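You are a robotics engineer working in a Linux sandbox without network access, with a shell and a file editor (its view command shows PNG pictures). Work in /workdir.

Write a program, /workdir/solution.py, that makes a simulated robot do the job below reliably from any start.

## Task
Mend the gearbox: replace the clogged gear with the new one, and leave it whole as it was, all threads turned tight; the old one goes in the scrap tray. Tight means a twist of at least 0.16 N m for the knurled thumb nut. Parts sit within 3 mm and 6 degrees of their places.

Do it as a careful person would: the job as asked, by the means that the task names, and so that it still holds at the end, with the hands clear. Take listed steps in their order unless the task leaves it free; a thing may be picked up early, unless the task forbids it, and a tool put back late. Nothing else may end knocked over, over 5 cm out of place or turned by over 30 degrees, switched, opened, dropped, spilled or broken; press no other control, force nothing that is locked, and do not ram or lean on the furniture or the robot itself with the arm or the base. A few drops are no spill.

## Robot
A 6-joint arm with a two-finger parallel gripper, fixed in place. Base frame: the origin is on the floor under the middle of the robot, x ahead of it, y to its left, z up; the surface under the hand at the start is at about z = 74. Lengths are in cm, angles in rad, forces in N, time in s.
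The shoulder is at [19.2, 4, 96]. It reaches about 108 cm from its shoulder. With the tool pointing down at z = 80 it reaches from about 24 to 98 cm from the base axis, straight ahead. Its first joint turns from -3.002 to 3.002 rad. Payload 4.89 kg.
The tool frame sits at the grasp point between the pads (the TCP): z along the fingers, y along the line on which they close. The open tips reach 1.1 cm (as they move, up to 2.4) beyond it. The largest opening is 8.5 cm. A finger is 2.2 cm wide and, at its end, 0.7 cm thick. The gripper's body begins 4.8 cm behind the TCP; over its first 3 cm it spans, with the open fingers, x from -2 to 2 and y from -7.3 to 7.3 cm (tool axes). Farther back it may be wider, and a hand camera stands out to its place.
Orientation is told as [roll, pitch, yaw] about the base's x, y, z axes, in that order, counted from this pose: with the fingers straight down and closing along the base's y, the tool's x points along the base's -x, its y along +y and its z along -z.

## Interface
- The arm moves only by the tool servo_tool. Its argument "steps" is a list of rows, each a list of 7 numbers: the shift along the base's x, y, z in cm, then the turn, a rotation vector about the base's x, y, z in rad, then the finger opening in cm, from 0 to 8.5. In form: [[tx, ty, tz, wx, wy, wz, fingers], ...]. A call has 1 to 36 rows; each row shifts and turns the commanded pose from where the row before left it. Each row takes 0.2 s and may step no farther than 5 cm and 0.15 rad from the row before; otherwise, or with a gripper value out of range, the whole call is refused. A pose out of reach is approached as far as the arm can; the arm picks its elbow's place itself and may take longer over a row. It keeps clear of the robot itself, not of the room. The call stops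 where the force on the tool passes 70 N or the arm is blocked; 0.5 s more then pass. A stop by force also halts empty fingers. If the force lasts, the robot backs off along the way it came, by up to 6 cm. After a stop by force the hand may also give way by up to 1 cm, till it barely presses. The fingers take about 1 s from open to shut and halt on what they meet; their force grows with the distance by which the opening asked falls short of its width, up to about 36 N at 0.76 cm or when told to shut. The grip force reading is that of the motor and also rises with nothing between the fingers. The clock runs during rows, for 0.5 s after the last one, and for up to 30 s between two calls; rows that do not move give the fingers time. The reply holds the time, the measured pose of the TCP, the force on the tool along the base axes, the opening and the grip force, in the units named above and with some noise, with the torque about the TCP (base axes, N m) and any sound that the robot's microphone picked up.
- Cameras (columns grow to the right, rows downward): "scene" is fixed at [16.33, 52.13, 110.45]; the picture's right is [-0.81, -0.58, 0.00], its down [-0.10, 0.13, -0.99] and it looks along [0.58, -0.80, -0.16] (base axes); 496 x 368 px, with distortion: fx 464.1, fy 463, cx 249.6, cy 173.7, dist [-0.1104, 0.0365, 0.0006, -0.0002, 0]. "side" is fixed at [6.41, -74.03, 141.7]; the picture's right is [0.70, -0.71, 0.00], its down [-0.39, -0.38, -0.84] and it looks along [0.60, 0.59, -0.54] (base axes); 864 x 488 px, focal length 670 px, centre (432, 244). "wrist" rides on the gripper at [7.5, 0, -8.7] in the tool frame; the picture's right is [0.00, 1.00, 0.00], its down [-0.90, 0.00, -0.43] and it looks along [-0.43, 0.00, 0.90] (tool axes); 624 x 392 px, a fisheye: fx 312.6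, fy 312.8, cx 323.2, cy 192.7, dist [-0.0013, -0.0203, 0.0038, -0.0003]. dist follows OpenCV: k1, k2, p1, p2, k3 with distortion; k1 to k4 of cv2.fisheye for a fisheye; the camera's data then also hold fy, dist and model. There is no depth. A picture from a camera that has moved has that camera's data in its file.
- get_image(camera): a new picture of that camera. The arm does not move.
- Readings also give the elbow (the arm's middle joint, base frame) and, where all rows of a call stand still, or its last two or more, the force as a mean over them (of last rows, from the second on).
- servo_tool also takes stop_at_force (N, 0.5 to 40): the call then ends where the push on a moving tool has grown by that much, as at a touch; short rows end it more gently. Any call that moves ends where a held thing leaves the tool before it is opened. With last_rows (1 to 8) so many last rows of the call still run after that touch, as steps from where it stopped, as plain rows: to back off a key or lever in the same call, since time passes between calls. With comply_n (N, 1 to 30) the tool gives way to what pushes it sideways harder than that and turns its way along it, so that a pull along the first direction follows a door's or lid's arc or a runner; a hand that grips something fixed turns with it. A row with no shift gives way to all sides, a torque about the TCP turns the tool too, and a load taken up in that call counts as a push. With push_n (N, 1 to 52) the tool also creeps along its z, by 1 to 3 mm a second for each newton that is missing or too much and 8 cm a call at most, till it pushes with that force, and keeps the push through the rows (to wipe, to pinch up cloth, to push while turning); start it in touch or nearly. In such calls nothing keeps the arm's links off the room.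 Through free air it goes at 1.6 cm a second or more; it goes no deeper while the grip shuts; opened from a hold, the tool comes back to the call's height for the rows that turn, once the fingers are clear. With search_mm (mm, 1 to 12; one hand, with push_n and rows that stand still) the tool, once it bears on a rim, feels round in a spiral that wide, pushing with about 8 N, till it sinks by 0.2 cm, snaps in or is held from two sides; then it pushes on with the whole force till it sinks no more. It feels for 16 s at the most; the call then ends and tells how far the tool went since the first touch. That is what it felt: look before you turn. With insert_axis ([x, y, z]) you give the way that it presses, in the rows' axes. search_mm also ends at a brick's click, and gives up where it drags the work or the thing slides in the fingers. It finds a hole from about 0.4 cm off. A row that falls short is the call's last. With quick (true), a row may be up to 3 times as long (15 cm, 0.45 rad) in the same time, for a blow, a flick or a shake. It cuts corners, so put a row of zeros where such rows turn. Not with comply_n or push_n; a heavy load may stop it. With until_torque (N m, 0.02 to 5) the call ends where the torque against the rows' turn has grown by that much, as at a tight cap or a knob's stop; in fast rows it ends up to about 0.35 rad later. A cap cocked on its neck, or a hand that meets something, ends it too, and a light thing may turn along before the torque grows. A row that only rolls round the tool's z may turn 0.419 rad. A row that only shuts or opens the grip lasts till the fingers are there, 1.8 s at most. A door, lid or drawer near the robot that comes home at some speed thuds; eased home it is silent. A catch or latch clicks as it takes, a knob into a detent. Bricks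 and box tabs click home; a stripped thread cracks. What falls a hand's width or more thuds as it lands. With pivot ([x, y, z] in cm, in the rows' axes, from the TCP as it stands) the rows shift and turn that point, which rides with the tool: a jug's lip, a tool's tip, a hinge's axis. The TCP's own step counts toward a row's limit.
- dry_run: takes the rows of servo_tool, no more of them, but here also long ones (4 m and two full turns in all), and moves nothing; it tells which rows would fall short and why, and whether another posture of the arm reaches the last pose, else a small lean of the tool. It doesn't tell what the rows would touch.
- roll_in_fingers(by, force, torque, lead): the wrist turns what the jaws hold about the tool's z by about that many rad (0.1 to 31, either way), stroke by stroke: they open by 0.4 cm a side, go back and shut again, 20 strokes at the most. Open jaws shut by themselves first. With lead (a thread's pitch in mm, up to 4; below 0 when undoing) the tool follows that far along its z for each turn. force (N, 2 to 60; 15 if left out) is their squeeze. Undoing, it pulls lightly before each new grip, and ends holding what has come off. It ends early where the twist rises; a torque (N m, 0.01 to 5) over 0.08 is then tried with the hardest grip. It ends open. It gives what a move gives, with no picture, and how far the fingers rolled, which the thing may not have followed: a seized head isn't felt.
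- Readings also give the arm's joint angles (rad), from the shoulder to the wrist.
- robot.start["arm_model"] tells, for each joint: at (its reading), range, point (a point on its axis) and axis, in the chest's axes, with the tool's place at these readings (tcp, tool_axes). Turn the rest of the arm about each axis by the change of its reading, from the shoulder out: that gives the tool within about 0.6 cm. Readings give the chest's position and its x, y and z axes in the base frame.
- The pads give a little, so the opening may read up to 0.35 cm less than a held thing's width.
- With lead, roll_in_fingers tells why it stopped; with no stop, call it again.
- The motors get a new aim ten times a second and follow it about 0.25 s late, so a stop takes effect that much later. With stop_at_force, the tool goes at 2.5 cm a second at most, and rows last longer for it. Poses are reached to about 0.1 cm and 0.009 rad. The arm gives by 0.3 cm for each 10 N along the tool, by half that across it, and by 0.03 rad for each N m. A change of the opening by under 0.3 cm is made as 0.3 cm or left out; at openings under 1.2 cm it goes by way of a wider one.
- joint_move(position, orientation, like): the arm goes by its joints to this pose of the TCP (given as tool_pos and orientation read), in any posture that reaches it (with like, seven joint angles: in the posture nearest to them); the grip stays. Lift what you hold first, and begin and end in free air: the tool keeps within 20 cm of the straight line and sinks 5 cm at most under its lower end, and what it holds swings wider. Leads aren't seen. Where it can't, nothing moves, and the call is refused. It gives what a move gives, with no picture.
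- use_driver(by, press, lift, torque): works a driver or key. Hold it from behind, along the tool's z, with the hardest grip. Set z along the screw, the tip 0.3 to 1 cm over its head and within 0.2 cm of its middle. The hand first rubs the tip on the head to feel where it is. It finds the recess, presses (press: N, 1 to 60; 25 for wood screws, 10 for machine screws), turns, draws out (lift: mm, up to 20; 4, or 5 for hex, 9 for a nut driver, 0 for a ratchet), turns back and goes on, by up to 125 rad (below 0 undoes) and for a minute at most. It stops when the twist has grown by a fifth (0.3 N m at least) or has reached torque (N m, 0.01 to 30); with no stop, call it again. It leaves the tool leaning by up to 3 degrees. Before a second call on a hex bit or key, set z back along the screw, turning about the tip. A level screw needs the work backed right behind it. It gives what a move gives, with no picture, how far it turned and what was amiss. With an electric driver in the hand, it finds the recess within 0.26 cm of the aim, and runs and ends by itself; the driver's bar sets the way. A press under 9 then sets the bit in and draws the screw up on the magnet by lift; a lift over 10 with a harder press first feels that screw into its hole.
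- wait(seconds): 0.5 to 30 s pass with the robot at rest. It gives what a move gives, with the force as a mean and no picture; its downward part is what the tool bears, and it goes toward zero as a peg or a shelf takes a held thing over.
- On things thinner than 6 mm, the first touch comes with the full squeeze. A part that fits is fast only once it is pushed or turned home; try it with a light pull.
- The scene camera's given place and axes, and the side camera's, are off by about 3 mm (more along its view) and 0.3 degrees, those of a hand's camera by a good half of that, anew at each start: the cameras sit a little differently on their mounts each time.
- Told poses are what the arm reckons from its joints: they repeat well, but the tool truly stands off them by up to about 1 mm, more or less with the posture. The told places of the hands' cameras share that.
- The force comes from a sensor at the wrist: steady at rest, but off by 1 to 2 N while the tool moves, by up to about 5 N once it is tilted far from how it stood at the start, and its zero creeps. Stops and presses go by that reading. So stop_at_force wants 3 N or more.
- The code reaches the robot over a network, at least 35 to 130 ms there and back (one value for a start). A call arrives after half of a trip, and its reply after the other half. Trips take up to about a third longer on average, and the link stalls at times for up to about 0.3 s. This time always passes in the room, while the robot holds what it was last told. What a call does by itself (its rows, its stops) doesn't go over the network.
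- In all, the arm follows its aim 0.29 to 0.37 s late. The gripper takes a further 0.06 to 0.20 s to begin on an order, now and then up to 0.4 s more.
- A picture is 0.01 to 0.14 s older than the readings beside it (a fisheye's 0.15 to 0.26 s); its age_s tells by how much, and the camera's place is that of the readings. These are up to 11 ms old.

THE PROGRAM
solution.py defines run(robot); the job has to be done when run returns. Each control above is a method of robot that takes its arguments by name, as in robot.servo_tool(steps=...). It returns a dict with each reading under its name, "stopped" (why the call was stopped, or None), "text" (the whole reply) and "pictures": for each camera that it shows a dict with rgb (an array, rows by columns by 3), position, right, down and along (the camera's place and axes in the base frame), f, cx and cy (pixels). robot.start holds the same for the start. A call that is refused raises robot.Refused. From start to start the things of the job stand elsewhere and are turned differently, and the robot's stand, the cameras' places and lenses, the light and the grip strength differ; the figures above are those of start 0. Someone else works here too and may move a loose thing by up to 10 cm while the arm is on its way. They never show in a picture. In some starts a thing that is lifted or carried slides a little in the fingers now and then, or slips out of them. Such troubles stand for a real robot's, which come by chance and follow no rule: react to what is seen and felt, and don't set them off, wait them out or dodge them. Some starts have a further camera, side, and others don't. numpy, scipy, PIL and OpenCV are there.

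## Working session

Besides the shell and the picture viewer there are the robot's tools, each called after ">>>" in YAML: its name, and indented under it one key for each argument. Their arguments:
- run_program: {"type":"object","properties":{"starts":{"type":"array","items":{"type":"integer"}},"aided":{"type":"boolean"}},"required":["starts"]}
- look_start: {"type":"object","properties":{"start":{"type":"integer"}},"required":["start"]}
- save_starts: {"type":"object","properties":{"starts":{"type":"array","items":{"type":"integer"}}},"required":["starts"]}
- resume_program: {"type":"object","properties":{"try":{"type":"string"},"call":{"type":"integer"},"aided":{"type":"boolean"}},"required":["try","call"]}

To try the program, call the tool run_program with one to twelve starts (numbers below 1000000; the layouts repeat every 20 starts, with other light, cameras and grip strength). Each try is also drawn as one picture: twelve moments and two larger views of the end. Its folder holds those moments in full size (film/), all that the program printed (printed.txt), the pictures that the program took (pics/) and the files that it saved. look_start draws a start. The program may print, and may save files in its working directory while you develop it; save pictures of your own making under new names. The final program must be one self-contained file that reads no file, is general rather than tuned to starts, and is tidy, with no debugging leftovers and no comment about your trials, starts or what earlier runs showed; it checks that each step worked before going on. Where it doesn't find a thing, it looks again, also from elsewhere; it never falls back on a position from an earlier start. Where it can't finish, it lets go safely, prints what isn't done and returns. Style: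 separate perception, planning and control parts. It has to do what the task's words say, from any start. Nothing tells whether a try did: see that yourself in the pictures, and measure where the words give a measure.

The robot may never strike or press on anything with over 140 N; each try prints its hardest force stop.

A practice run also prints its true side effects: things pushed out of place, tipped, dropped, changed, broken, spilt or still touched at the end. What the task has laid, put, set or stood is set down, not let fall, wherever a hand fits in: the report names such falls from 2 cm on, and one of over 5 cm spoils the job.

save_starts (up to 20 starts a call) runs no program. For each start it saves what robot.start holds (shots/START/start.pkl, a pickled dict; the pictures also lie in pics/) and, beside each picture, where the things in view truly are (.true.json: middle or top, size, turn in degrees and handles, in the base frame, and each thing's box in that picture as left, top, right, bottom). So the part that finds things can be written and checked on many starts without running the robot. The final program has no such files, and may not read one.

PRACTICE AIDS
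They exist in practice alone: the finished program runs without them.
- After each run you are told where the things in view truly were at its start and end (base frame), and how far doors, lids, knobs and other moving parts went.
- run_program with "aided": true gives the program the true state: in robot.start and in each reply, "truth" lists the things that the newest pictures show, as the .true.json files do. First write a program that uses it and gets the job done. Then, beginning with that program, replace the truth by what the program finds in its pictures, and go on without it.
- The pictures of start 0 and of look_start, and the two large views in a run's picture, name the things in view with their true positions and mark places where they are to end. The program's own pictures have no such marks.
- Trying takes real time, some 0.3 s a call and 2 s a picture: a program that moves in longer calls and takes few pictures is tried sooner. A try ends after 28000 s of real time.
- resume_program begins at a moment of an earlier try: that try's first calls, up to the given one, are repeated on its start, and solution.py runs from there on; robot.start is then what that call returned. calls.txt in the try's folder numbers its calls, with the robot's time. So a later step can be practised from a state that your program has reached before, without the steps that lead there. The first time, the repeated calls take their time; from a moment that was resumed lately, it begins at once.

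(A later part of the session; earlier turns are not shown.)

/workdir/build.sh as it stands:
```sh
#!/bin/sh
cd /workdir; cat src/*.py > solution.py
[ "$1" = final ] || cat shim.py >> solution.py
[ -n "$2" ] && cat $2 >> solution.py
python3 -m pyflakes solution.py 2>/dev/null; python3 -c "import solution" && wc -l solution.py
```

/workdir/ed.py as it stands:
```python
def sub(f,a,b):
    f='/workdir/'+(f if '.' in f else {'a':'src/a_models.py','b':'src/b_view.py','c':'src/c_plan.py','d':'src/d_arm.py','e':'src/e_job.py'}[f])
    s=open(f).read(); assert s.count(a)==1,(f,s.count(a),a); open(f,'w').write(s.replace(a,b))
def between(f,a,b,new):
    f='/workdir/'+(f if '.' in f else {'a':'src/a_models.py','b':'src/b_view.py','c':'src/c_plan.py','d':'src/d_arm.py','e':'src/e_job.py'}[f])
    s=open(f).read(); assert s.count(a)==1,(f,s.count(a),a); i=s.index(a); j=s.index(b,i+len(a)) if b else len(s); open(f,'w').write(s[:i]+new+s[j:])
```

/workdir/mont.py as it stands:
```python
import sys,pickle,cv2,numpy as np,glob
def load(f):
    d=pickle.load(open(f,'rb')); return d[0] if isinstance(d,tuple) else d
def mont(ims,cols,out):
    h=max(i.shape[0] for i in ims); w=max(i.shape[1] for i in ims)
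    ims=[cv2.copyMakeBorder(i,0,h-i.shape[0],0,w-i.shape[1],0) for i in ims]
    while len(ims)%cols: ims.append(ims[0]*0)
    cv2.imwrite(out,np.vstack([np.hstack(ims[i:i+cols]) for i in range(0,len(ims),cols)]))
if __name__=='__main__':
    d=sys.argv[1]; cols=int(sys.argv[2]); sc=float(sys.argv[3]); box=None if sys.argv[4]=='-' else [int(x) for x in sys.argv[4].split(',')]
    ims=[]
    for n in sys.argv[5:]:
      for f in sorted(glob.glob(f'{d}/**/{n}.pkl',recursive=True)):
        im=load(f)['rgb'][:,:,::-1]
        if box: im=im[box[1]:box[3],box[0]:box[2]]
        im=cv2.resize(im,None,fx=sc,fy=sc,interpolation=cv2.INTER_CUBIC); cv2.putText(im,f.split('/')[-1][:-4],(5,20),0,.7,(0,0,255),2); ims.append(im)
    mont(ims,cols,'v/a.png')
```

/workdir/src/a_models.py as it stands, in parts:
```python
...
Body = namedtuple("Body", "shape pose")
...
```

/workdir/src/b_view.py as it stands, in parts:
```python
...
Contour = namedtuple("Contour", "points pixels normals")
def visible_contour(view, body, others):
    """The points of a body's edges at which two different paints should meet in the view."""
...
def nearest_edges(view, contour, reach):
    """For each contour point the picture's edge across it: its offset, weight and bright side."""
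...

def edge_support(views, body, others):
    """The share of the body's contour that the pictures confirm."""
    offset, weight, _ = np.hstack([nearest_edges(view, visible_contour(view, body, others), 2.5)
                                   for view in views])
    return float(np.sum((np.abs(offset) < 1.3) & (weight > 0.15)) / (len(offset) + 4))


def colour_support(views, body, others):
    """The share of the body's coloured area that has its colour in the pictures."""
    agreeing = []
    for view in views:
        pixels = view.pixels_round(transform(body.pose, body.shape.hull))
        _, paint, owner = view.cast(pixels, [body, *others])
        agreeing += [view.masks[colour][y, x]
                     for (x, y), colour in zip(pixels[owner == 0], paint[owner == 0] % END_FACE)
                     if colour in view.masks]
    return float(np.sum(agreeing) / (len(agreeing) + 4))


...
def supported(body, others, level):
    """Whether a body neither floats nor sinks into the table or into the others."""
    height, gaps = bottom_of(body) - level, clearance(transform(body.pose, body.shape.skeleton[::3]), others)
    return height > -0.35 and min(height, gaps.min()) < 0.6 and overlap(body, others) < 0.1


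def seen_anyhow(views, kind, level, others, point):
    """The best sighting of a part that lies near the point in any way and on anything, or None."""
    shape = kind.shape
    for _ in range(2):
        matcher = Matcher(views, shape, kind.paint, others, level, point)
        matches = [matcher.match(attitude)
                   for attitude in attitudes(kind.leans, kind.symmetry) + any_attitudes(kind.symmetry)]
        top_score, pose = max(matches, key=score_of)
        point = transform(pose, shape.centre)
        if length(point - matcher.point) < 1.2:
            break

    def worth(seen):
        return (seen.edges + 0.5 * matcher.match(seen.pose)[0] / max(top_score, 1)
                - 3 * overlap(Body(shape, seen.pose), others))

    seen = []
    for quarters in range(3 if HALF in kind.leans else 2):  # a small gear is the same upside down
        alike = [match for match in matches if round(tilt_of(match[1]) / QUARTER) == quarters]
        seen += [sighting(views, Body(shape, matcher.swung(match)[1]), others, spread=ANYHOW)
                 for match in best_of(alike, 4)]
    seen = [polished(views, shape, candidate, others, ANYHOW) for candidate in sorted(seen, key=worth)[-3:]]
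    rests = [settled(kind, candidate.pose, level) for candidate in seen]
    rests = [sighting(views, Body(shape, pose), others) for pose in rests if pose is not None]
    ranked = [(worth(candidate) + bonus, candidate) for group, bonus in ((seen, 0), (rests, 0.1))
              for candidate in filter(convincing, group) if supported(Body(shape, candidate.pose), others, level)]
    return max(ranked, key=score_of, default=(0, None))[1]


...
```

```bash
cd /workdir && cat src/c_plan.py src/d_arm.py
```

```text
# ======================================================================================
# Planning
# ======================================================================================

class Part:
    """A thing of the job and what is known of where it is."""

    def __init__(self, name, kind, seat=None, mounted=False):
        self.name, self.kind, self.mounted = name, kind, mounted
        self.seat = None if seat is None else pose_of(seat)
        self.pose = None        # where it lies loose, if that is known
        self.placed = None      # where the hand has set it down
        self.last_place = None  # where to begin looking for it

    def at(self, pose):
        return Body(self.kind.shape, pose)

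    @property
    def middle(self):
        return middle_of(self.at(self.pose))

    @property
    def upright(self):
        return tilt_of(self.pose) < 0.03

    def lies_as_placed(self, pose):
        """Whether a measured pose agrees with the one, known more exactly, in which it was set down."""
        return (self.placed is not None and length((pose - self.placed)[:3, 3]) < 0.17
                and length(turn_between(self.placed, pose)) < 0.02)


class Scene:
    """The table, the gearbox and the parts, as far as they are known."""

    def __init__(self):
        self.level = NOMINAL_TABLE
        self.frame = None
        self.stack = [Part(name, kind, seat, mounted=True) for name, kind, seat in STACK]
        self.new_gear = Part("new gear", NEW_GEAR_KIND, STACK[0][2])
        self.tray = Part("scrap tray", TRAY_KIND)
        self.parts = [*self.stack, self.new_gear, self.tray]
        self.held, self.grasp = None, None
        self.map = TableMap()

    def seat_of(self, part):
        return self.frame @ part.seat

    def gearbox_shape(self, without=None):
        return assembly(tuple(part for part in self.parts if part.mounted and part is not without))

    def is_parked(self, part):
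        """Whether a loose part stands upright on the table, out of the way of the work."""
        return (part.upright and abs(part.pose[2, 3] - self.level) < 0.3
                and length((part.pose - self.frame)[:2, 3]) > 13)

    def is_in_tray(self, part):
        x, y, z = transform(inverse(self.tray.pose), part.middle)
        return abs(x) < 4.1 and abs(y) < 5.1 and z < 2.2

    def bodies(self, without=None):
        """Everything of known place but the part named."""
        gearbox = [] if self.frame is None else [Body(self.gearbox_shape(without), self.frame)]
        return gearbox + [part.at(part.pose) for part in self.parts
                          if part.pose is not None and part is not without]


@lru_cache(maxsize=None)
def assembly(parts):
    return joined([Body(FRAME, np.eye(4))] + [part.at(part.seat) for part in parts])


def upright_tool(position, heading=0.0):
    return level_pose(*position, heading) @ FINGERS_DOWN


def heading_of(tool):
    """The hand's yaw, taken from the line on which the fingers close."""
    return np.arctan2(-tool[0, 1], tool[1, 1])


def bearing_of(tool):
    """About where the arm's first joint stands for this pose of the tool."""
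    x, y, _ = transform(tool, (0, 0, -WRIST_DEPTH)) - SHOULDER
    return np.arctan2(y, x) - np.arcsin(min(1, ARM_OFFSET / np.hypot(x, y)))


def wrist_joints(tool):
    """The places of the arm's last three joints, from the hand back."""
    side = level_pose(0, 0, 0, bearing_of(tool))[:3, 1]
    link = WRIST_LINK * unit(np.cross(side, tool[:3, 2]))
    return transform(tool, (0, 0, -WRIST_DEPTH)) + np.array([0 * link, link, link - ARM_OFFSET * side])


def within_reach(tool):
    last, _, first = wrist_joints(tool)
    return length(last[:2]) > 32 and 21 < length(first - SHOULDER) < 80.8


def overhead(scene, tool, height=TRAVEL_HEIGHT):
    """The pose raised to this height over the table; at the end of the reach as low as the travel height."""
    for height in [*np.arange(height, TRAVEL_HEIGHT, -1), TRAVEL_HEIGHT]:
        above = raised(tool, max(0, scene.level + height - tool[2, 3]))
        if within_reach(above):
            break
    return above


def arm_allows(scene, tool):
    """Whether the arm can come down to the pose, with its last joint inside its range."""
    return (within_reach(tool) and within_reach(overhead(scene, tool))
            and abs(wrap(bearing_of(tool) - heading_of(tool))) < 2.8)


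def arm_bodies(tool, opening):
    """The hand and the arm's last joints at this pose of the tool."""
    return ([Body(hand_shape(opening), tool), Body(WRIST, tool)]
            + [Body(JOINT, pose_of(joint)) for joint in wrist_joints(tool)])


def gap_between(first, second):
    """The least distance of two bodies, up to 4 cm; below zero where they overlap."""
    gap = 4.0
    if 2 * length(middle_of(first) - middle_of(second)) < length(first.shape.size) + length(second.shape.size) + 8:
        for probe, solid in ((first, second), (second, first)):
            points = transform(inverse(solid.pose) @ probe.pose, probe.shape.skeleton[::3])
            points = points[(np.abs(points - solid.shape.centre) < solid.shape.size / 2 + 4).all(1)]
            gap = solid.shape.distances(points).min(initial=gap)
    return gap


def over_table(scene, tool, width):
    """Whether the hand stays off the table, both shut to this width and a little open."""
    return all(bottom_of(Body(shape, tool)) > scene.level + margin
               for shape, margin in ((hand_shape(width), 0.08), (hand_shape(width + SLACK), 0.03), (WRIST, 1.0)))


def over_skyline(scene, body):
    """Whether the body stays over whatever may stand beyond the open table."""
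    points = transform(body.pose, body.shape.skeleton[::9])
    skyline = scene.map.skyline[scene.map.under(points)]
    return (points[:, 2] > scene.level + skyline + np.minimum(skyline, 1.5) + (body.shape is JOINT)).all()


def way_is_clear(scene, tool, opening, obstacles, margin):
    """Whether the hand can sink straight down to this pose with a margin to the obstacles."""
    return (arm_allows(scene, tool)
            and all(over_skyline(scene, body) for body in arm_bodies(tool, opening))
            and all(gap_between(body, obstacle) >= margin for height in (0, 2, 4, 7)
                    for body in arm_bodies(raised(tool, height), opening) for obstacle in obstacles))


def awkwardness(scene, tool, preferred=0.0):
    """Grows with the hand's turn from the preferred heading and its reach over unknown things."""
    outskirts = transform(tool, [(x, y, -6) for x in (-2, 2, 6, 10) for y in (-8, -4, 0, 4, 8)])
    return abs(wrap(heading_of(tool) - preferred)) + 2 * scene.map.covered_share(outskirts)


def plan_look(scene, spot, heights, preferred=0.0):
    """The lowest pose from which the camera sees the spot between the open fingers, or None.

    Where it can't stand upright over the spot, the hand leans towards the robot or away from it."""
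    back = unit(np.cross(spot - SHOULDER, UP))
    for lean, height in product((0, 0.35, -0.35, 0.7), heights):
        poses = [turned(upright_tool(spot + height * UP, preferred + turn), lean * back, spot)
                 for turn in np.arange(-4, 5) * 0.26]
        for tool in sorted(poses, key=lambda pose: awkwardness(scene, pose, preferred)):
            if way_is_clear(scene, tool, OPEN, scene.bodies(), 1.0):
                return tool
    return None


# tool: the hand's pose. grip: the part's pose in the tool frame. width: the part's width
# between the pads. opening: of the fingers on their way to it and from it.
Grasp = namedtuple("Grasp", "tool grip width opening")


def grasp_of(pose, tool, width, slack=SLACK):
    return Grasp(tool, inverse(tool) @ pose, width, round(width + slack, 2))


def usual_grasp(kind, pose, yaw, slack=SLACK):
    """The grasp from above on an upright part, turned against it by this yaw."""
    hold = kind.holds[0]
    return grasp_of(pose, pose @ upright_tool((*hold.point[:2], kind.height), yaw), hold.width, slack)


def first_clear(scene, part, grasps):
    """The first of the grasps that the hand can reach; roomy ones go before tight ones."""
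    obstacles = scene.bodies(without=part)
    for margin in (0.7, 0.25, 0.03):
        for grasp in grasps:
            if way_is_clear(scene, grasp.tool, grasp.opening, obstacles, margin):
                return grasp
    return None


def plan_upright_grasp(scene, part):
    count = 32 if part.kind.holds[0].axis is None else 2
    grasps = [(usual_grasp(part.kind, part.pose, 2 * np.pi * step / count, slack),
               2.0 * (slack < 1) + 1.5 * (part.kind.symmetry == 1) * step)
              for step in range(count) for slack in (SLACK, 0.5)]
    grasps.sort(key=lambda entry: awkwardness(scene, entry[0].tool) + entry[1])
    return first_clear(scene, part, [grasp for grasp, _ in grasps])


def closing_lines(pose, hold):
    """The directions, not far from level, in which the fingers can close on a hold."""
    if hold.axis is not None:
        return [side * pose[:3, hold.axis] for side in (-1, 1) if abs(pose[2, hold.axis]) < 0.72]
    level = unit(np.cross(UP, pose[:3, 2]) + 1e-9 * pose[:3, 0])
    lines = [Rotation.from_rotvec(step * np.pi / 8 * pose[:3, 2]).apply(level) for step in range(16)]
    return [line for line in lines if abs(line[2]) < 0.3]


def free_grasps(scene, part):
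    """All grasps of a part as it lies that stay off the table, each with its cost."""
    found = []
    for rank, hold in enumerate(part.kind.holds):
        for line in closing_lines(part.pose, hold):
            down = unit(line[2] * line - UP)
            steepest = pose_of(transform(part.pose, hold.point))
            steepest[:3, :3] = np.array([np.cross(line, down), line, down]).T
            for pitch, across, bite in product(np.arange(-4, 5) * np.pi / 12, (0, -0.5, 0.5, -0.9, 0.9),
                                               (0.7, 0.45, 0.2)):
                tool = steepest @ pose_of(turn=(0, pitch, 0)) @ pose_of((across, 0, bite - tip_reach(hold.width)))
                if over_table(scene, tool, hold.width):
                    cost = (0.1 * rank + 0.5 * pitch ** 2 + 0.8 * across ** 2 - 1.5 * bite + abs(line[2])
                            + 0.1 * abs(heading_of(tool)))
                    found.append((cost, grasp_of(part.pose, tool, hold.width)))
    return found


def touches_only_hold(part, grasp):
    hand = hand_shape(round(grasp.width + 0.4, 2))
    return all(gap_between(Body(hand, raised(grasp.tool, height)), part.at(part.pose)) > 0.08
               for height in (0, 0.7, 1.5))


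def reachable(scene, part, plans):
    """Of plans (cost, grasp, ...) for a part, those whose grasp the hand can reach, best first."""
    obstacles, plans = scene.bodies(without=part), sorted(plans, key=score_of)
    for margin, slack in ((0.5, SLACK), (0.1, 0.6)):
        for _, grasp, *rest in plans[:1500]:
            grasp = grasp._replace(opening=round(grasp.width + slack, 2))
            if touches_only_hold(part, grasp) and way_is_clear(scene, grasp.tool, grasp.opening, obstacles, margin):
                yield grasp, *rest


def tips_upright(shape, attitude):
    """Whether a part that is let go in this attitude, or a little steeper, sinks onto its foot."""
    axis, weight = unit(np.cross(attitude[:3, 2], UP)), shape.filling.mean(0)
    poses = [turned(attitude, angle * axis) for angle in np.linspace(-0.1, tilt_of(attitude), 10)]
    return (np.diff([transform(pose, weight)[2] - bottom_of(Body(shape, pose)) for pose in poses]) < 0).all()


def turnings(scene, part):
    """Plans (cost, grasp, attitude) to take a part and set it down upright, or nearer to that."""
    tilt, plans = tilt_of(part.pose), []
    for cost, grasp in free_grasps(scene, part):
        line = grasp.tool[:3, 1]
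        upturned = tilt > 2.8
        for axis in (line, -line) if upturned else (unit(np.cross(part.pose[:3, 2], UP) + 1e-9),):
            start = turned(part.pose, -lean_of(part.pose)) if upturned else part.pose
            for landing in [landing for landing in part.kind.landings if landing == 0 or landing < tilt - 0.3]:
                attitude = turned(start, ((HALF if upturned else tilt) - landing) * axis)
                tool = resting(part.at(attitude), (0, 0, scene.level)) @ inverse(grasp.grip)
                lean = HALF - tilt_of(tool)
                if (lean < 1.35 and over_table(scene, tool, grasp.width)
                        and (landing in part.kind.leans or tips_upright(part.kind.shape, attitude))):
                    plans.append((cost + landing + 0.5 * lean ** 2, grasp, attitude))
    return plans


def plan_drag(scene, part):
    """A pose at which the shut fingertips press on a part, and a shift that draws it into the open."""
    obstacles = scene.bodies(without=part)

    def room(shift):
        bodies = [part.at(shifted(part.pose, share * shift)) for share in (0.1, 0.3, 0.6, 1)]
        return (sum(min(gap_between(body, obstacle) for obstacle in obstacles) for body in bodies)
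                - scene.map.skyline[scene.map.under(part.middle + 2 * shift)])

    shift = max((level_pose(0, 0, 0, step * np.pi / 6)[:3, 0] * 7 for step in range(12)), key=room)
    for heading in sorted(np.arange(-6, 7) * np.pi / 8, key=abs):
        tool = upright_tool(part.middle + (tip_reach(0) + 0.4) * UP, heading)
        if all(way_is_clear(scene, shifted(tool, share * shift), 0, obstacles, 0.1) for share in (0, 0.5, 1)):
            return tool, shift
    return None


def seated_tool(scene, part, grip):
    """The hand's pose at which the part, so gripped, sits in its seat."""
    symmetry, preferred = part.kind.symmetry, yaw_of(scene.frame) + part.kind.seat_yaw
    tools = [scene.seat_of(part) @ level_pose(0, 0, 0, 2 * np.pi * step / symmetry) @ inverse(grip)
             for step in range(symmetry)]
    return min(tools, key=lambda tool: abs(wrap(heading_of(tool) - preferred)))


def plan_parking(scene, part, grasp, attitude, headings=(0,), distance=15):
    """The hand's pose at which the part rests in this attitude on a free spot of the table, with
    the hand at the first of the headings that is possible; or None."""
    cells, obstacles = scene.map.cells.reshape(-1, 2), scene.bodies(without=part)
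    offset = cells - scene.frame[:2, 3]
    cost = np.linalg.norm(offset, axis=1) + 2 * np.maximum(offset[:, 0] + 3, 0)
    in_reach = (np.linalg.norm(cells, axis=1) > 44) & (np.linalg.norm(offset, axis=1) > distance)
    for spare in (4.5, 3.0, 1.5):
        room = length(part.kind.shape.size[:2]) / 2 + spare
        spots = np.flatnonzero(in_reach & (scene.map.room().ravel() > room + 1.0))
        spots = spots[clearance(np.c_[cells[spots], np.full(len(spots), scene.level + 0.7)], obstacles) > room]
        for heading, index in product(headings, spots[np.argsort(cost[spots])][:2000:10]):
            pose = turned(attitude, (heading - heading_of(attitude @ inverse(grasp.grip))) * UP)
            tool = resting(part.at(pose), (*cells[index], scene.level)) @ inverse(grasp.grip)
            if way_is_clear(scene, tool, grasp.opening, obstacles, 1.0):
                return tool
    return None


def spiral(radii):
    """Sideways offsets to try in turn: none, then rings of these radii."""
    yield np.zeros(3)
    for radius in radii:
        count = int(np.ceil(2 * np.pi * radius / 0.19))
        for angle in 2 * np.pi * np.arange(count) / count:
            yield radius * np.array([np.cos(angle), np.sin(angle), 0])


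def crossing_height(scene, start, target):
    """How high over the table the hand, with what it holds, can cross between two poses."""
    height = TRAVEL_HEIGHT
    if scene.held and min(map(tilt_of, (scene.grasp.grip, start, target))) < 3.0:
        height += max(0, 0.85 * length(scene.held.kind.shape.size) - 3)
    skyline = scene.map.skyline[scene.map.under(np.linspace(start[:3, 3], target[:3, 3], 30))].max()
    return max(height, min(skyline + 10, scene.map.TALLEST + 4))


def viewpoints(scene, centre):
    """Poses from which to look for something near the centre: from over it, then from around it."""
    for height, radius, count in ((20, 0, 1), (22, 11, 5), (33, 24, 6)):
        for angle in 1 + np.arange(count) * 2 * np.pi / count:
            spot = np.array([*centre[:2], scene.level]) + radius * np.array([np.cos(angle), np.sin(angle), 0])
            spot[:2] *= np.clip(length(spot[:2]), 40, 84) / length(spot[:2])
            tool = plan_look(scene, spot, (height, 33))
            if tool is not None:
                yield tool


# ======================================================================================
# Control
# ======================================================================================

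class Setback(Exception):
    """A step went wrong, but another attempt may succeed."""


class Dropped(Setback):
    """The part has left the fingers."""


class Failure(Exception):
    """The job can't go on."""


class Arm:
    """Moves the hand to poses. The robot takes steps, so this keeps count of its aim."""

    ROLL_LIMIT = 2.85

    def __init__(self, robot):
        self.robot, self.reading = robot, robot.start
        self.aim, self.opening = self.pose, OPEN
        self.held_width = None

    @property
    def pose(self):
        turn = Rotation.from_euler("xyz", self.reading["orientation"]).as_rotvec()
        return pose_of(self.reading["tool_pos"], turn) @ FINGERS_DOWN

    @property
    def height(self):
        return self.reading["tool_pos"][2]

    @property
    def roll(self):
        return self.reading["joint angles"][-1]

    @property
    def width(self):
        return self.reading["gripper_width"]

    @property
    def twist(self):
        """The torque with which a thread resists being tightened."""
        return self.reading["ft_torque"][2]

    def rows_along(self, poses):
        return [[float(value) for value in (*(end - start)[:3, 3], *turn_between(start, end), self.opening)]
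                for start, end in zip([self.aim, *poses], poses)]

    def follow(self, poses, **stops):
        """Runs through the poses, one a row, and tells whether something stopped the hand."""
        for first in range(0, len(poses), 36):
            batch = poses[first:first + 36]
            self.reading = self.robot.servo_tool(steps=self.rows_along(batch), **stops)
            self.aim = batch[-1]
            stopped = bool(self.reading["stopped"])
            if stopped:
                self.settle_aim()
            if self.held_width and (self.width < self.held_width - 0.6 or self.reports_loss()):
                self.held_width = None
                raise Dropped("it slipped out of the fingers")
            if stopped:
                return True
        return False

    def reports_loss(self):
        return "left the tool" in (self.reading["stopped"] or "")

    def settle_aim(self):
        """After a touch the aim is where the hand stands, at least in height."""
        self.aim = raised(self.aim, self.height - self.aim[2, 3])
        if length((self.pose - self.aim)[:3, 3]) > 0.2 or length(turn_between(self.aim, self.pose)) > 0.03:
            self.aim = self.pose

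    def path_to(self, target, step):
        """Poses on the straight way to the target; the wrist turns the way that its range allows."""
        start, shift = self.aim, (target - self.aim)[:3, 3]
        leans = np.array([lean_of(start), lean_of(target)])
        upright = turned(start, -leans[0])
        swing = wrap(heading_of(turned(target, -leans[1])) - heading_of(upright))
        roll = self.roll + bearing_of(target) - bearing_of(start) - swing
        swing += 2 * np.pi * np.round(roll / (2 * np.pi))
        count = int(1.3 * max(length(shift) / step, (abs(swing) + length(leans[1] - leans[0])) / 0.14)) + 1
        shares = np.arange(1, count + 1) / count
        shares -= 0.28 * np.sin(2 * np.pi * shares) / (2 * np.pi)
        return [shifted(turned(turned(upright, share * swing * UP), (1 - share, share) @ leans), share * shift)
                for share in shares]

    def move(self, target, step=3.0):
        """A move through free air that ends at rest."""
        if self.follow(self.path_to(target, step) + [target] * 2):
            raise Setback(f"the hand was stopped on its way ({self.reading['stopped']})")
        # The hand lands a little off its aim at random, so only a share of the miss is believed.
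        miss = (self.pose - self.aim)[:3, 3]
        share = 0.3 if length(miss) < 0.25 else 1.0
        self.aim = shifted(turned(self.aim, share * turn_between(self.aim, self.pose)), share * miss)
        if length(miss) > 1.0:
            raise Setback("the arm fell short of its goal")

    def feel(self, height, force, step=0.15):
        """Moves straight up or down to a height and tells whether it met that force on the way."""
        way = height - self.aim[2, 3]
        count = int(abs(way) / step) + 1
        return self.follow([raised(self.aim, way * (row + 1) / count) for row in range(count)],
                           stop_at_force=force)

    def spin(self, angle, shift=0 * UP, **stops):
        """Turns the hand about the vertical and tells whether a torque stopped it."""
        count = int(abs(angle) / 0.4) + 1
        stopped = self.follow([shifted(turned(self.aim, share * angle * UP), share * shift)
                               for share in np.arange(1, count + 1) / count], **stops)
        if stopped:
            self.aim = self.pose
        return stopped

    def open(self, opening):
        self.opening, self.held_width = opening, None
        self.follow([self.aim])
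        self.settle_aim()

    def grip(self, width):
        """Shuts the fingers on something of about this width."""
        self.opening = 0.0
        self.follow([self.aim])
        if self.reading["gripper_force"] < 10 or self.width > width + 0.25:
            self.follow([self.aim] * 4)
        if not -0.4 < self.width - width < 0.25:
            raise Setback(f"the fingers shut to {self.width} cm instead of {width} cm")
        self.held_width = self.width

    def picture(self):
        return self.robot.get_image(camera="wrist")["pictures"]["wrist"]
```

```bash
cd /workdir && sed -n 1,290p src/e_job.py
```

```text
class Lookout:
    """Takes the hand camera to where it sees things, and enters them in the scene."""

    def __init__(self, arm, scene):
        self.arm, self.scene, self.mount = arm, scene, Mount()
        self.survey = []

    def travel(self, target):
        """Up, across and down to a pose, clear of everything on the table."""
        arm, safe = self.arm, crossing_height(self.scene, self.arm.aim, target)
        if length((target - arm.aim)[:2, 3]) > 1.5 or length(turn_between(arm.aim, target)) > 0.3:
            for pose in (arm.aim, target):
                above = overhead(self.scene, pose, safe)
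                if above[2, 3] > pose[2, 3] + 0.3:
                    arm.move(above)
        arm.move(target)

    def look(self, tool=None):
        """A view from this pose, or else from where the hand is."""
        arm, scene = self.arm, self.scene
        if tool is not None:
            if scene.held is None:
                arm.opening = OPEN
            self.travel(tool)
        hand = Body(hand_shape(round(arm.width, 1)), arm.pose)
        carried = [scene.held.at(arm.pose @ scene.grasp.grip)] if scene.held else []
        view = View(arm.picture(), self.mount, hand, carried)
        scene.map.update(view, scene.level, scene.bodies())
        return view

    def find_gearbox(self):
        """Looks over the table until the gearbox shows, then measures it from all round."""
        scene, shape = self.scene, self.scene.gearbox_shape()
        overviews = [upright_tool((x, y, scene.level + 36)) for x in (58, 75) for y in (-15, 20, -50)]
        for tool in [None, *overviews]:
            view = self.look(tool)
            for point in suspects(view, shape, GREEN, [], scene.level):
                seen = seen_on_table(view, shape, GREEN, attitudes([0], 1), scene.level, [], point)
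                if seen and seen.edges > 0.8 and self.measure_gearbox(Body(shape, seen.pose)):
                    return
        raise Failure("the gearbox wasn't found")

    def measure_gearbox(self, body):
        """Fits the gearbox, and the camera's mount with it, to views from several sides."""
        scene, views = self.scene, []
        for back, height, heading in ((0, 34, 0), (0, 18, -1.6), (2, 18, 1.6), (0, 18, 0)):
            offset = transform(level_pose(0, 0, 0, heading), (-back, 0, height))
            views.append(self.look(upright_tool(body.pose[:3, 3] + offset, heading)))
            body = body._replace(pose=fit_pose(views, body, [], (0.7, 0.7, 0.7, 1e-4, 1e-4, 0.05),
                                               reaches=(8, 5, 3, 2), learn=len(views) > 1))
            if edge_support(views[-1:], body, []) < 0.7:
                return False
            scene.frame, scene.level = body.pose, body.pose[2, 3]
        self.survey = views
        return True

    def adopt_level(self, level):
        """Brings the camera's mount into line with the height at which the table was felt."""
        scene = self.scene
        body = Body(scene.gearbox_shape(), raised(scene.frame, level - scene.level))
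        scene.frame = fit_pose(self.survey, body, [], (0.3, 0.3, 0.01, 1e-4, 1e-4, 0.02), learn=True)
        scene.level = scene.frame[2, 3]

    def on_seat(self, view, part, rises):
        """The best sighting of a part on its studs or shaft, about one of these heights over its seat."""
        seat, others = self.scene.seat_of(part), self.scene.bodies(without=part)
        return max((sighting([view], part.at(raised(seat, rise)), others, spread=ON_STUDS) for rise in rises),
                   key=lambda seen: seen.edges)

    def over_seat(self, part):
        """Looks for the part anywhere on its studs or shaft; gives the sighting and if it is seated."""
        scene, kind, seat = self.scene, part.kind, self.scene.seat_of(part)
        view = self.look(upright_tool((*seat[:2, 3], scene.level + TRAVEL_HEIGHT), yaw_of(seat) + kind.seat_yaw))
        seen = self.on_seat(view, part, np.arange(0, kind.entry - part.seat[2, 3] + 0.3, 0.7))
        return seen, (seen.pose - seat)[2, 3] < (0.7 if kind is NUT_KIND else 0.4)

    def in_fingers(self):
        """Whether the held part still sits in the fingers as it was taken."""
        view = self.look()
        (expected,), view.carried = view.carried, ()
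        seen = sighting([view], expected, self.scene.bodies(), spread=IN_FINGERS, axes=view.hand.pose[:3, :3])
        slide = middle_of(expected._replace(pose=seen.pose)) - middle_of(expected)
        sight = unit(middle_of(expected) - view.eye)
        # Its distance from the camera is judged less surely than its place in the picture.
        return (convincing(seen) and length(slide - 0.5 * (slide @ sight) * sight) < 0.2
                and length(turn_between(expected.pose, seen.pose)) < 0.06)

    def leads(self, view, part, near, radius):
        """The points within the radius at which the view may show the part, the near and low first."""
        scene = self.scene
        points = suspects(view, part.kind.shape, part.kind.paint, scene.bodies(without=part), scene.level)
        return sorted((point for point in points if length((point - near)[:2]) < radius
                       and scene.map.skyline[scene.map.under(point)] < 5),
                      key=lambda point: length((point - near)[:2]) + point[2])

    def spot(self, view, part, near, radius):
        """The best sighting of the part standing upright on the table within the radius, or None."""
        kind, scene = part.kind, self.scene
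        seen = [seen_on_table(view, kind.shape, kind.paint, attitudes([0], kind.symmetry), scene.level,
                              scene.bodies(without=part), point)
                for point in self.leads(view, part, near, radius)[:5]]
        return max(filter(None, seen), key=merit, default=None)

    def close_view(self, part, point, heading=0.0):
        """A view of a point where the part may lie, or None if the hand can't get there."""
        heights = (TRAVEL_HEIGHT - 1, 22, 32) if part is self.scene.tray else (6, 9, 12, 16, 22)
        tool = plan_look(self.scene, point, heights, heading)
        return None if tool is None else self.look(tool)

    def confirm(self, part):
        """Looks closely at where the part should be; it may turn out to stand near by."""
        for _ in range(4):
            middle = part.middle
            view = self.close_view(part, middle)
            if view is None:
                return False
            seen = sighting([view], part.at(part.pose), self.scene.bodies(without=part))
            if seen.edges < 0.85 or not convincing(seen):
                rival = self.spot(view, part, middle, 14)
                if rival and (not convincing(seen) or rival.edges > seen.edges + 0.08):
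                    seen = rival
            as_placed = part.lies_as_placed(seen.pose)
            if not convincing(seen) or (seen.edges < 0.72 and not as_placed):
                return False
            part.pose = part.placed if as_placed else seen.pose
            if length(part.middle - middle) < 1.2:
                return True
        return False

    def inspect(self, part, point):
        """Looks at a point from three sides and tells whether the part lies there, in whatever way."""
        first = self.close_view(part, point)
        leads = sorted(self.leads(first, part, point, 7) if first else [], key=lambda lead: length(lead - point))
        if not leads:
            return False
        if part is self.scene.tray:
            seen = self.spot(first, part, point, 7)
        else:
            views = [first, *filter(None, [self.close_view(part, leads[0], heading) for heading in (-1.7, 1.7)])]
            seen = seen_anyhow(views, part.kind, self.scene.level, self.scene.bodies(without=part), leads[0])
        part.pose = seen.pose if seen else None
        return seen is not None

    def locate(self, part):
        """Finds a loose part: where it should be, back on its seat, or anywhere round that place."""
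        scene = self.scene
        if part.pose is not None:
            part.last_place = part.middle
            if self.confirm(part):
                return
        part.pose = None
        if part.seat is not None and length((part.last_place - scene.seat_of(part)[:3, 3])[:2]) < 3:
            seen, seated = self.over_seat(part)
            if seen.edges > 0.75 and seated:
                part.mounted = True
                raise Setback("it lies on its seat")
            if seen.edges > 0.75:
                part.pose = seen.pose
                return
        for _ in range(2):
            tried = []
            for tool in viewpoints(scene, part.last_place):
                leads = [point for point in self.leads(self.look(tool), part, part.last_place, 60)
                         if all(length((point - other)[:2]) > 2.5 for other in tried)]
                for point in leads[:3]:
                    tried.append(point)
                    if self.inspect(part, point):
                        return
        raise Failure(f"the {part.name} wasn't found")


class Job:
    """The steps of the repair."""

    ATTEMPTS, STROKE_RISE = 8, 0.09
    TIGHT, AMPLY_TIGHT = 0.21, 0.25  # in N m: 0.16 is asked, and the readings are noisy

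    def __init__(self, robot):
        self.arm, self.scene = Arm(robot), Scene()
        self.lookout = Lookout(self.arm, self.scene)
        self.travel = self.lookout.travel
        old_gear, *others = self.scene.stack
        self.steps = ([("find the things", self.survey, None)]
                      + [(f"take off the {part.name}", self.remove, part) for part in others[::-1]]
                      + [("scrap the clogged gear", self.try_to_scrap, old_gear)]
                      + [(f"fit the {part.name}", self.fit, part) for part in [self.scene.new_gear, *others]]
                      + [("see that the clogged gear is in the tray", self.scrap, old_gear)])

    def do(self):
        while self.steps:
            title, action, part = self.steps[0]
            self.persist(title, action, part)
            self.steps.pop(0)
        self.withdraw()

    def persist(self, title, action, part):
        for _ in range(self.ATTEMPTS):
            try:
                return action(part)
            except Dropped as trouble:
                print(f"{title}: {trouble}")
                self.note_drop()
            except Setback as trouble:
                print(f"{title}: {trouble}")
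                if self.scene.held is None or self.scene.held.mounted:
                    self.scene.held = None
                    self.arm.open(min(OPEN, self.arm.width + SLACK))
        raise Failure(f"no success in {self.ATTEMPTS} attempts")

    def note_drop(self):
        part = self.scene.held
        part.mounted, part.pose, part.last_place = False, None, self.arm.pose[:3, 3]
        self.let_go()

    def withdraw(self):
        self.arm.move(overhead(self.scene, self.arm.aim, 28))

    # ---- finding the things

    def survey(self, _):
        scene, lookout = self.scene, self.lookout
        lookout.find_gearbox()
        lookout.adopt_level(self.feel_table())
        for part in (scene.tray, scene.new_gear):
            part.last_place = scene.frame[:3, 3]
            seen = next(filter(None, (lookout.spot(view, part, part.last_place, 45)
                                      for view in lookout.survey[::-1])), None)
            if seen:
                part.pose = seen.pose
            else:
                lookout.locate(part)

    def feel_table(self):
        """Touches a bare spot with the fingertips and returns the table's height."""
        arm, scene, opening = self.arm, self.scene, 2.4
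        nut = scene.stack[-1]
        tool = plan_parking(scene, nut, usual_grasp(nut.kind, np.eye(4), 0), np.eye(4))
        if tool is None:
            raise Failure("there is no free spot on the table")
        touch = scene.level + tip_reach(opening)
        arm.opening = opening
        self.travel(raised(tool, touch + 1.0 - tool[2, 3]))
        if not arm.feel(touch - 1.0, 3, step=0.08):
            raise Setback("the table wasn't felt")
        level = arm.height - tip_reach(opening)
        arm.move(raised(arm.aim, 2))
        return level

    # ---- taking and setting down

    def close_on(self, part, grasp):
        """Brings the open fingers down round a part and grips it."""
        arm, scene, tool = self.arm, self.scene, grasp.tool
        above = raised(tool, max(2.5, min(5.0, arm.height - tool[2, 3])))
        if part.mounted:
            above = raised(tool, scene.level + TRAVEL_HEIGHT - 1 - tool[2, 3])
        arm.opening = grasp.opening
        self.travel(above)
        if abs(arm.width - grasp.opening) > 0.35:
            arm.follow([arm.aim] * 5)
        if arm.feel(tool[2, 3], 6, step=0.4) and arm.height > tool[2, 3] + 0.25:
            raise Setback("the fingers met something on their way down")
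        arm.grip(grasp.width)
        # The fingers centre the part along the line on which they close, but not across it.
        miss = (arm.pose - tool)[:3, 3] @ tool[:3, 0]
        scene.held, scene.grasp = part, grasp._replace(grip=shifted(grasp.grip, (-miss, 0, 0)))

    def put_back(self, reason):
        self.arm.feel(self.scene.grasp.tool[2, 3], 4)
        self.let_go()
        raise Setback(reason)

    def lift(self, height):
        """Draws the held part straight up, off whatever it sits on."""
        if self.arm.feel(height, 15, step=0.4):
            self.put_back("it didn't come free")

    def let_go(self):
        self.scene.held = None
        self.arm.open(self.scene.grasp.opening)

    def separate(self, part):
        """Lifts a mounted part a little and checks that those under it stay where they are."""
        scene, rise = self.scene, 1.1
        self.lift(self.arm.aim[2, 3] + rise)
        part.mounted = False
        if part.kind is WHEEL_KIND:
            for angle in (0.2, -0.4, 0.2):
```

```bash
cd /workdir && sed -n 291,560p src/e_job.py; cat /tmp/da.py; cat ed.py
```

```text
                self.arm.spin(angle)
        view = self.lookout.look()
        for under in [other for other in scene.parts if other.mounted][-2:]:
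            seen = self.lookout.on_seat(view, under, (0, rise))
            if convincing(seen) and (seen.pose - scene.seat_of(under))[2, 3] > 0.6 * rise:
                part.mounted = True
                self.put_back(f"the {under.name} came up with it")

    def take_off(self, part):
        scene, kind = self.scene, part.kind
        self.close_on(part, usual_grasp(kind, scene.seat_of(part), kind.seat_yaw))
        if kind is NUT_KIND:
            self.unscrew()
        else:
            self.separate(part)
        part.mounted = True
        self.lift(scene.level + kind.entry + kind.height + 0.6)
        part.mounted = False

    def take(self, part, grasp):
        """Grips a loose part and lifts it; one that lies on the gearbox is lifted over the studs."""
        scene = self.scene
        self.close_on(part, grasp)
        on_gearbox = length((part.middle - scene.frame[:3, 3])[:2]) < 9
        rise = scene.level + STUD_TOP + 0.6 - bottom_of(part.at(part.pose)) if on_gearbox else 0
        self.lift(self.arm.height + max(rise, 1.0))
        part.pose = None

    def take_by_plan(self, part, plans):
        """Takes a loose part by the best of the plans, or else just as it lies; gives its next attitude."""
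        as_it_lies = [(cost, grasp, part.pose) for cost, grasp in free_grasps(self.scene, part)]
        for options in (plans, as_it_lies):
            for grasp, attitude in reachable(self.scene, part, options):
                self.take(part, grasp)
                return attitude
        self.drag_free(part)
        raise Setback("it had to be drawn into the open first")

    def drag_free(self, part):
        """Draws a part away from its neighbours with the fingertips."""
        arm, plan = self.arm, plan_drag(self.scene, part)
        if plan is None:
            raise Failure(f"the fingers can't get at the {part.name}")
        tool, shift = plan
        arm.opening = 0.0
        self.travel(raised(tool, 3))
        if arm.feel(tool[2, 3] - 0.8, 4):
            arm.follow([raised(arm.aim, -0.25)] * 3)
            arm.follow([shifted(arm.aim, share * shift) for share in np.linspace(0.05, 1, 20)], stop_at_force=30)
        arm.move(raised(arm.aim, 3))
        part.last_place, part.pose = part.middle + shift, None

    def turn_over(self, part):
        """Turns a part upright, or a step nearer to that, on a roomy spot of the table."""
        arm, scene = self.arm, self.scene
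        attitude = self.take_by_plan(part, turnings(scene, part))
        if abs((attitude @ inverse(scene.grasp.grip))[2, 1]) < 0.02:
            scene.grasp = scene.grasp._replace(opening=OPEN)
        sideways = bearing_of(upright_tool(scene.frame[:3, 3])) + np.array([2, -2, 1, -1, 3, -3, 0]) * np.pi / 4
        self.set_down(plan_parking(scene, part, scene.grasp, attitude, sideways, distance=22))
        arm.move(arm.aim @ pose_of((0, 0, -4)), step=1.0)
        part.last_place, part.pose = part.middle, None

    def pick_up(self, part):
        """Takes a loose part in the usual grasp, after standing it upright if need be."""
        for _ in range(7):
            self.lookout.locate(part)
            grasp = plan_upright_grasp(self.scene, part) if part.upright else None
            if grasp is not None:
                return self.take(part, grasp)
            self.turn_over(part)
        raise Failure(f"the {part.name} can't be stood upright")

    def set_down(self, tool):
        """Lowers the held part till it is felt to rest, near this pose of the hand, and lets go."""
        arm, part = self.arm, self.scene.held
        if tool is None:
            raise Failure("there is no free spot on the table")
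        self.travel(raised(tool, 3.5))
        if not (arm.feel(tool[2, 3] + 0.8, 4, step=0.4) or arm.feel(tool[2, 3] - 2.0, 3.5)):
            raise Setback("nothing was felt under it")
        part.pose = part.placed = shifted(tool, (*(arm.pose - tool)[:2, 3], 0)) @ self.scene.grasp.grip
        self.let_go()

    def park(self):
        """Sets the held part on a free spot of the table, the same way up as it was taken."""
        scene, grasp = self.scene, self.scene.grasp
        self.set_down(plan_parking(scene, scene.held, grasp, grasp.tool @ grasp.grip, (0, -QUARTER, QUARTER)))

    def remove(self, part):
        if part.mounted:
            self.take_off(part)
        for _ in range(4):
            if self.scene.held:
                self.park()
            self.lookout.locate(part)
            if self.scene.is_parked(part):
                return
            self.pick_up(part)
        raise Setback("it doesn't stay where it is set down")

    def try_to_scrap(self, part):
        """A clogged gear that has got lost doesn't hold up the repair; it is sought again at the end."""
        try:
            self.scrap(part)
        except Failure as trouble:
            if part.mounted or self.scene.held:
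                raise
            print(f"For now, {trouble}.")

    def scrap(self, part):
        scene, locate = self.scene, self.lookout.locate
        if part.mounted:
            self.take_off(part)
        for _ in range(4):
            locate(scene.tray)
            if scene.held:
                tool = upright_tool(0 * UP, wrap(yaw_of(scene.tray.pose), HALF))
                floor = transform(scene.tray.pose, (0, 0, TRAY_FLOOR))
                self.set_down(resting(part.at(tool @ scene.grasp.grip), floor) @ inverse(scene.grasp.grip))
            else:
                locate(part)
                if scene.is_in_tray(part):
                    return
                self.take_by_plan(part, [])
        raise Setback("it isn't in the tray")

    # ---- building up

    def press_home(self, tool):
        """Slides the held part down to its seat and tells whether it got there."""
        arm, part, home = self.arm, self.scene.held, tool[2, 3]
        entry = home + part.kind.entry - part.seat[2, 3]
        twists = [0.05, -0.1, 0.15, -0.125, 0.05] if part.kind is WHEEL_KIND else [0, 0]
        for attempt, twist in enumerate(twists + [None]):
            if not arm.feel(home - 0.6, 4 + min(2 * attempt, 6) * (twist == 0)):
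                return False
            if arm.height < home + 0.22:
                return True
            if arm.height > entry - 0.45 or twist is None:
                return False
            if twist:
                arm.move(turned(raised(arm.aim, 0.35), twist * UP))
        return False

    def insert(self, part):
        """Brings the held part onto its studs or shaft; if it won't go, a little to each side is tried."""
        arm, kind = self.arm, part.kind
        tool = seated_tool(self.scene, part, self.scene.grasp.grip)
        above = raised(tool, kind.entry - part.seat[2, 3] + 1.2)
        for offset in spiral((0.15, 0.3)):
            self.travel(shifted(above, offset))
            if not self.lookout.in_fingers():
                raise Setback("it has shifted in the fingers")
            if (self.start_thread if kind is NUT_KIND else self.press_home)(shifted(tool, offset)):
                part.mounted = True
                return
            arm.feel(above[2, 3], 15, step=0.4)
        raise Setback("it didn't go on")

    def fit(self, part):
        scene = self.scene
        if not part.mounted:
            if scene.held:
                self.park()
            self.pick_up(part)
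            self.insert(part)
        elif part.kind is NUT_KIND:
            self.close_on(part, usual_grasp(part.kind, scene.seat_of(part), 0))
        if part.kind is NUT_KIND:
            self.tighten()
        self.let_go()
        self.check_seat(part)

    def check_seat(self, part):
        arm, scene = self.arm, self.scene
        arm.move(overhead(scene, arm.aim))
        seen, seated = self.lookout.over_seat(part)
        if seen.edges < 0.5 or not seated:
            part.mounted, part.last_place = False, scene.seat_of(part)[:3, 3]
            raise Setback("it isn't seated")

    # ---- the threads

    def regrip(self, roll, height):
        """Takes the nut anew, with the wrist at this roll and the hand at this height."""
        arm, part = self.arm, self.scene.held
        self.let_go()
        arm.spin(arm.roll - roll, np.array([*self.scene.seat_of(part)[:2, 3], height]) - arm.aim[:3, 3])
        arm.grip(self.scene.grasp.width)
        self.scene.held = part

    def follows_pull(self):
        """Pulls lightly at the nut and tells whether it came along."""
        arm = self.arm
        arm.settle_aim()
        before = arm.height
        arm.follow([raised(arm.aim, 0.15), raised(arm.aim, 0.3), raised(arm.aim, 0.3)])
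        if arm.height > before + 0.15:
            return True
        arm.follow([raised(arm.aim, -0.3)])
        return False

    def unscrew(self):
        arm, seated = self.arm, self.scene.grasp.tool[2, 3]
        for stroke in range(14):
            self.regrip(arm.ROLL_LIMIT, seated + self.STROKE_RISE * min(stroke, 6))
            arm.spin(arm.roll + arm.ROLL_LIMIT, self.STROKE_RISE * UP)
            if self.follows_pull():
                return
        self.let_go()
        raise Setback("the nut doesn't come off")

    def start_thread(self, tool):
        """Sets the nut on its stud, gives it a turn and tells whether the thread has taken."""
        arm = self.arm
        arm.spin(arm.roll + arm.ROLL_LIMIT)
        if not arm.feel(tool[2, 3] - 0.2, 4, step=0.1) or arm.height > tool[2, 3] + 1.2:
            return False
        arm.follow([raised(arm.aim, -0.12)])
        arm.spin(arm.roll - arm.ROLL_LIMIT, -self.STROKE_RISE * UP)
        return not self.follows_pull()

    def tighten(self):
        arm = self.arm
        seated = self.scene.seat_of(self.scene.held)[2, 3] + NUT_KIND.height
        for stroke in range(1, 14):
            self.regrip(-arm.ROLL_LIMIT, seated + self.STROKE_RISE * max(6 - stroke, 0))
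            stopped = arm.spin(arm.roll - arm.ROLL_LIMIT, -self.STROKE_RISE * UP, until_torque=0.12)
            if stopped and self.draw_tight():
                return
        self.let_go()
        raise Setback("the nut doesn't get tight")

    def draw_tight(self):
        """Turns the nut on in small steps and tells whether its twist has become high enough.

        The highest readings count: the nut stays where they left it when the fingers slide on."""
        arm, twists = self.arm, [0.0]
        for step in range(10):
            if arm.roll >= arm.ROLL_LIMIT or (step == 5 and twists[-1] < 0.11):
                return False
            arm.spin(-0.15)
            twists = sorted([*twists, arm.twist])
            if np.mean(twists[-2:]) >= self.AMPLY_TIGHT:
                return True
        return np.mean(twists[-3:]) >= self.TIGHT

    def give_up(self, reason):
        """Sets down what the hand holds, lifts the hand clear and tells what is left to do."""
        try:
            if self.scene.held and not self.scene.held.mounted:
                self.park()
            self.arm.open(min(OPEN, self.arm.width + SLACK))
            self.withdraw()
        except (Setback, Failure, self.arm.robot.Refused) as trouble:
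            print(f"The hand couldn't be cleared: {trouble}.")
        print(f"Stopped: {reason}. Not done: {', '.join(title for title, _, _ in self.steps)}.")


def run(robot):
    job = Job(robot)
    try:
        job.do()
        print("The gearbox is mended.")
    except (Setback, Failure, robot.Refused) as reason:
        job.give_up(reason)
import sys; sys.path.insert(0,'/workdir')
import dev
from dev import *
from t9 import sets,truth
run,pic=sys.argv[1],int(sys.argv[2])
_s=dev.supported; cands=[]
def sup(b,o,l):
    r=_s(b,o,l); e,i=(clearance(transform(b.pose,p),o) for p in(b.shape.skeleton[::3],b.shape.filling))
    print('  cand',middle_of(b),'tilt %.1f'%np.degrees(tilt_of(b.pose)),'bottom %.2f edge %.2f inside %.2f'%(bottom_of(b)-l,e.min(),(i<-.05).mean()),'e %.2f'%edge_support(V,b,o),r); cands.append(b); return r
dev.supported=sup
for d,p,n,pt,name,old in sets(run):
    if p!=pic: continue
    R=[restore(f'{d}/p{k:03d}.pkl') for k in range(p-n+1,p+1)]; s=R[-1][0]; q=[x for x in s.parts if x.name==name][0]; V=[x[1] for x in R]
    print(name,truth(R[-1][2],name),s.frame[:3,3])
    r=dev.seen_anyhow(V,q.kind,s.level,s.bodies(without=q),pt); print(r and (middle_of(q.at(r.pose)),r.edges))
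    b=q.at(r.pose) if r else cands[0] if cands else None
    if b: mont([overlay(v,[b],s.bodies(without=q),s=4,size=600) for v in V],3,'v/a.png')
def sub(f,a,b):
    f='/workdir/'+(f if '.' in f else {'a':'src/a_models.py','b':'src/b_view.py','c':'src/c_plan.py','d':'src/d_arm.py','e':'src/e_job.py'}[f])
    s=open(f).read(); assert s.count(a)==1,(f,s.count(a),a); open(f,'w').write(s.replace(a,b))
def between(f,a,b,new):
    f='/workdir/'+(f if '.' in f else {'a':'src/a_models.py','b':'src/b_view.py','c':'src/c_plan.py','d':'src/d_arm.py','e':'src/e_job.py'}[f])
    s=open(f).read(); assert s.count(a)==1,(f,s.count(a),a); i=s.index(a); j=s.index(b,i+len(a)) if b else len(s); open(f,'w').write(s[:i]+new+s[j:])
```

```bash
cd /workdir && cp -r src /tmp/src_033 && python3 - <<'E'
from ed import *
between('b','def edge_support(','def colour_support(','''def edge_support(views, body, others, aside=0):
    """The share of the body's contour that the pictures confirm, or of lines so many pixels aside."""
    contours = [visible_contour(view, body, others) for view in views]
    offset, weight, _ = np.hstack([nearest_edges(view, Contour(points, pixels + aside * normals, normals), 2.5)
                                   for view, (points, pixels, normals) in zip(views, contours)])
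    return float(np.sum((np.abs(offset) < 1.3) & (weight > 0.15)) / (len(offset) + 4))


def stands_out(views, body, others):
    """Whether a body's contour is confirmed far better than by chance, which is high on a fine pattern."""
    chance = np.mean([edge_support(views, body, others, aside) for aside in (-9, -6, 6, 9)])
    return edge_support(views, body, others) > chance + 0.3


''')
sub('b','''              for candidate in filter(convincing, group) if supported(Body(shape, candidate.pose), others, level)]
''','''              for candidate in filter(convincing, group) for body in [Body(shape, candidate.pose)]
              if supported(body, others, level) and stands_out(views, body, others)]
''')
E
./build.sh; cat dev.py | head -40; sed -i 's/^def sup(b,o,l):/def sup(b,o,l):\n    print("  chance %.2f"%np.mean([edge_support(V,b,o,a) for a in (-9,-6,6,9)]),end="")/' /tmp/da.py; FIXTRAY=1 python3 /tmp/da.py 028_start50 82; python3 /tmp/da.py 029_start60 51
```

```text
2012 solution.py
import pickle,glob,os,sys,time
for f in sorted(glob.glob('/workdir/src/[a-c]*.py')): exec(compile(open(f).read(),f,'exec'))
from mont import mont
np.set_printoptions(precision=3,suppress=True,linewidth=170)
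CAM=np.eye(4); CAM[:3]=np.array([[0,1,0],[-.9023,0,-.4311],[-.4311,0,.9023],[7.5,0,-8.7]]).T
def PV(p,mount=None,w=8.5):
    v=View(p,mount or Mount(),None); v.hand=Body(hand_shape(w),v.told@inverse(CAM)); v.raw=np.asarray(p['rgb']); return v
def LV(f,mount=None,w=8.5):
    p,r=pickle.load(open(f,'rb')); v=PV(p,mount,w); v.reading=r; v.name=f; return v
def desc(T): return f'{T[:3,3]} yaw {yaw_of(T):.3f} tilt {tilt_of(T):.3f}'
def overlay(v,bodies,others=(),s=3,box=None,pad=15,size=None):
    im=cv2.resize(v.raw[:,:,::-1].astype(np.uint8),None,fx=s,fy=s,interpolation=cv2.INTER_CUBIC); allp=[]
    for i,b in enumerate(bodies):
        c=visible_contour(v,b,[x for j,x in enumerate(bodies) if j!=i]+list(others))
        allp.append(np.clip(v.project(transform(b.pose,b.shape.skeleton)),0,(623,391)))
        if not len(c.points): continue
        o,w,_=nearest_edges(v,c,2.5)
        for p,oo,ww in zip(c.pixels,o,w):
            cv2.circle(im,tuple(np.round(((p+.5)*s-.5)*4).astype(int)),5,(255,0,255) if abs(oo)<1.3 and ww>.15 else (0,255,255),-1,shift=2)
    if box is None and allp:
        a=np.vstack(allp); box=[*np.maximum(a.min(0)-pad,0).astype(int),*(a.max(0)+pad).astype(int)]
    if box is not None: im=im[box[1]*s:box[3]*s,box[0]*s:box[2]*s]
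    if size:
        sc=size/max(im.shape[:2]); im=cv2.resize(im,None,fx=sc,fy=sc)
    return np.ascontiguousarray(im)
def maskim(v):
    im=np.zeros(v.raw.shape,np.uint8)
    for p,c in [(TABLE,(255,220,200)),(SILVER,(150,150,150)),(BLACK,(60,60,60)),(GREEN,(0,160,0)),(CLOGGED,(40,60,120)),(BRASS,(0,220,220)),(ORANGE,(0,130,255)),(RED,(0,0,255))]: im[v.masks[p]]=c
    return im
def restore(f):
    p,st=pickle.load(open(f,'rb')); s=Scene(); s.frame,s.level=st['frame'],st['level']
    s.map.bare=np.unpackbits(st['bare'])[:s.map.bare.size].reshape(s.map.bare.shape).astype(bool)
    s.map.ever_bare=np.unpackbits(st['ever'])[:s.map.bare.size].reshape(s.map.bare.shape).astype(bool); s.map.skyline=s.map.bound_heights()
    for q in s.parts:
        vars(q).update(st['parts'][q.name])
        if q.name==st['held']: s.held=q
    if s.frame is not None and s.tray.pose is not None and os.environ.get('FIXTRAY'):
        T=level_pose(*(s.frame[:2,3]+(6,-30)),s.level)
        if length((s.tray.pose-T)[:2,3])<1.4: s.tray.pose=T
    s.grasp=st['grasp'] and Grasp(*st['grasp']); m=Mount(); m.error=st['mount']; v=None
first thumb nut [(array([ 58.1, -15.5,  75.2]), 0), (array([ 80.8, -77.6,  75.2]), 90)] [ 72.992 -14.9    73.97 ]
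  chance 0.62  cand [ 72.212 -14.282  84.879] tilt 65.9 bottom 9.86 edge -0.53 inside 0.51 e 0.73 False
  chance 0.58  cand [ 72.056 -14.751  85.109] tilt 47.9 bottom 9.87 edge -0.50 inside 0.28 e 0.72 False
  chance 0.58  cand [ 71.972 -14.524  85.449] tilt 45.7 bottom 10.19 edge -0.46 inside 0.11 e 0.71 False
None
first thumb nut [(array([ 47.9, -15.4,  75.2]), 0), (array([83. ,  3. , 75.2]), 90)] [ 62.993 -15.03   74.08 ]
  chance 0.58  cand [97.578 27.876 75.786] tilt 121.9 bottom 0.05 edge 44.53 inside 0.00 e 0.64 True
  chance 0.57  cand [97.713 27.847 75.669] tilt 117.5 bottom -0.03 edge 44.57 inside 0.00 e 0.64 True
  chance 0.56  cand [97.641 28.118 75.588] tilt 108.8 bottom -0.01 edge 44.75 inside 0.00 e 0.65 True
None
```

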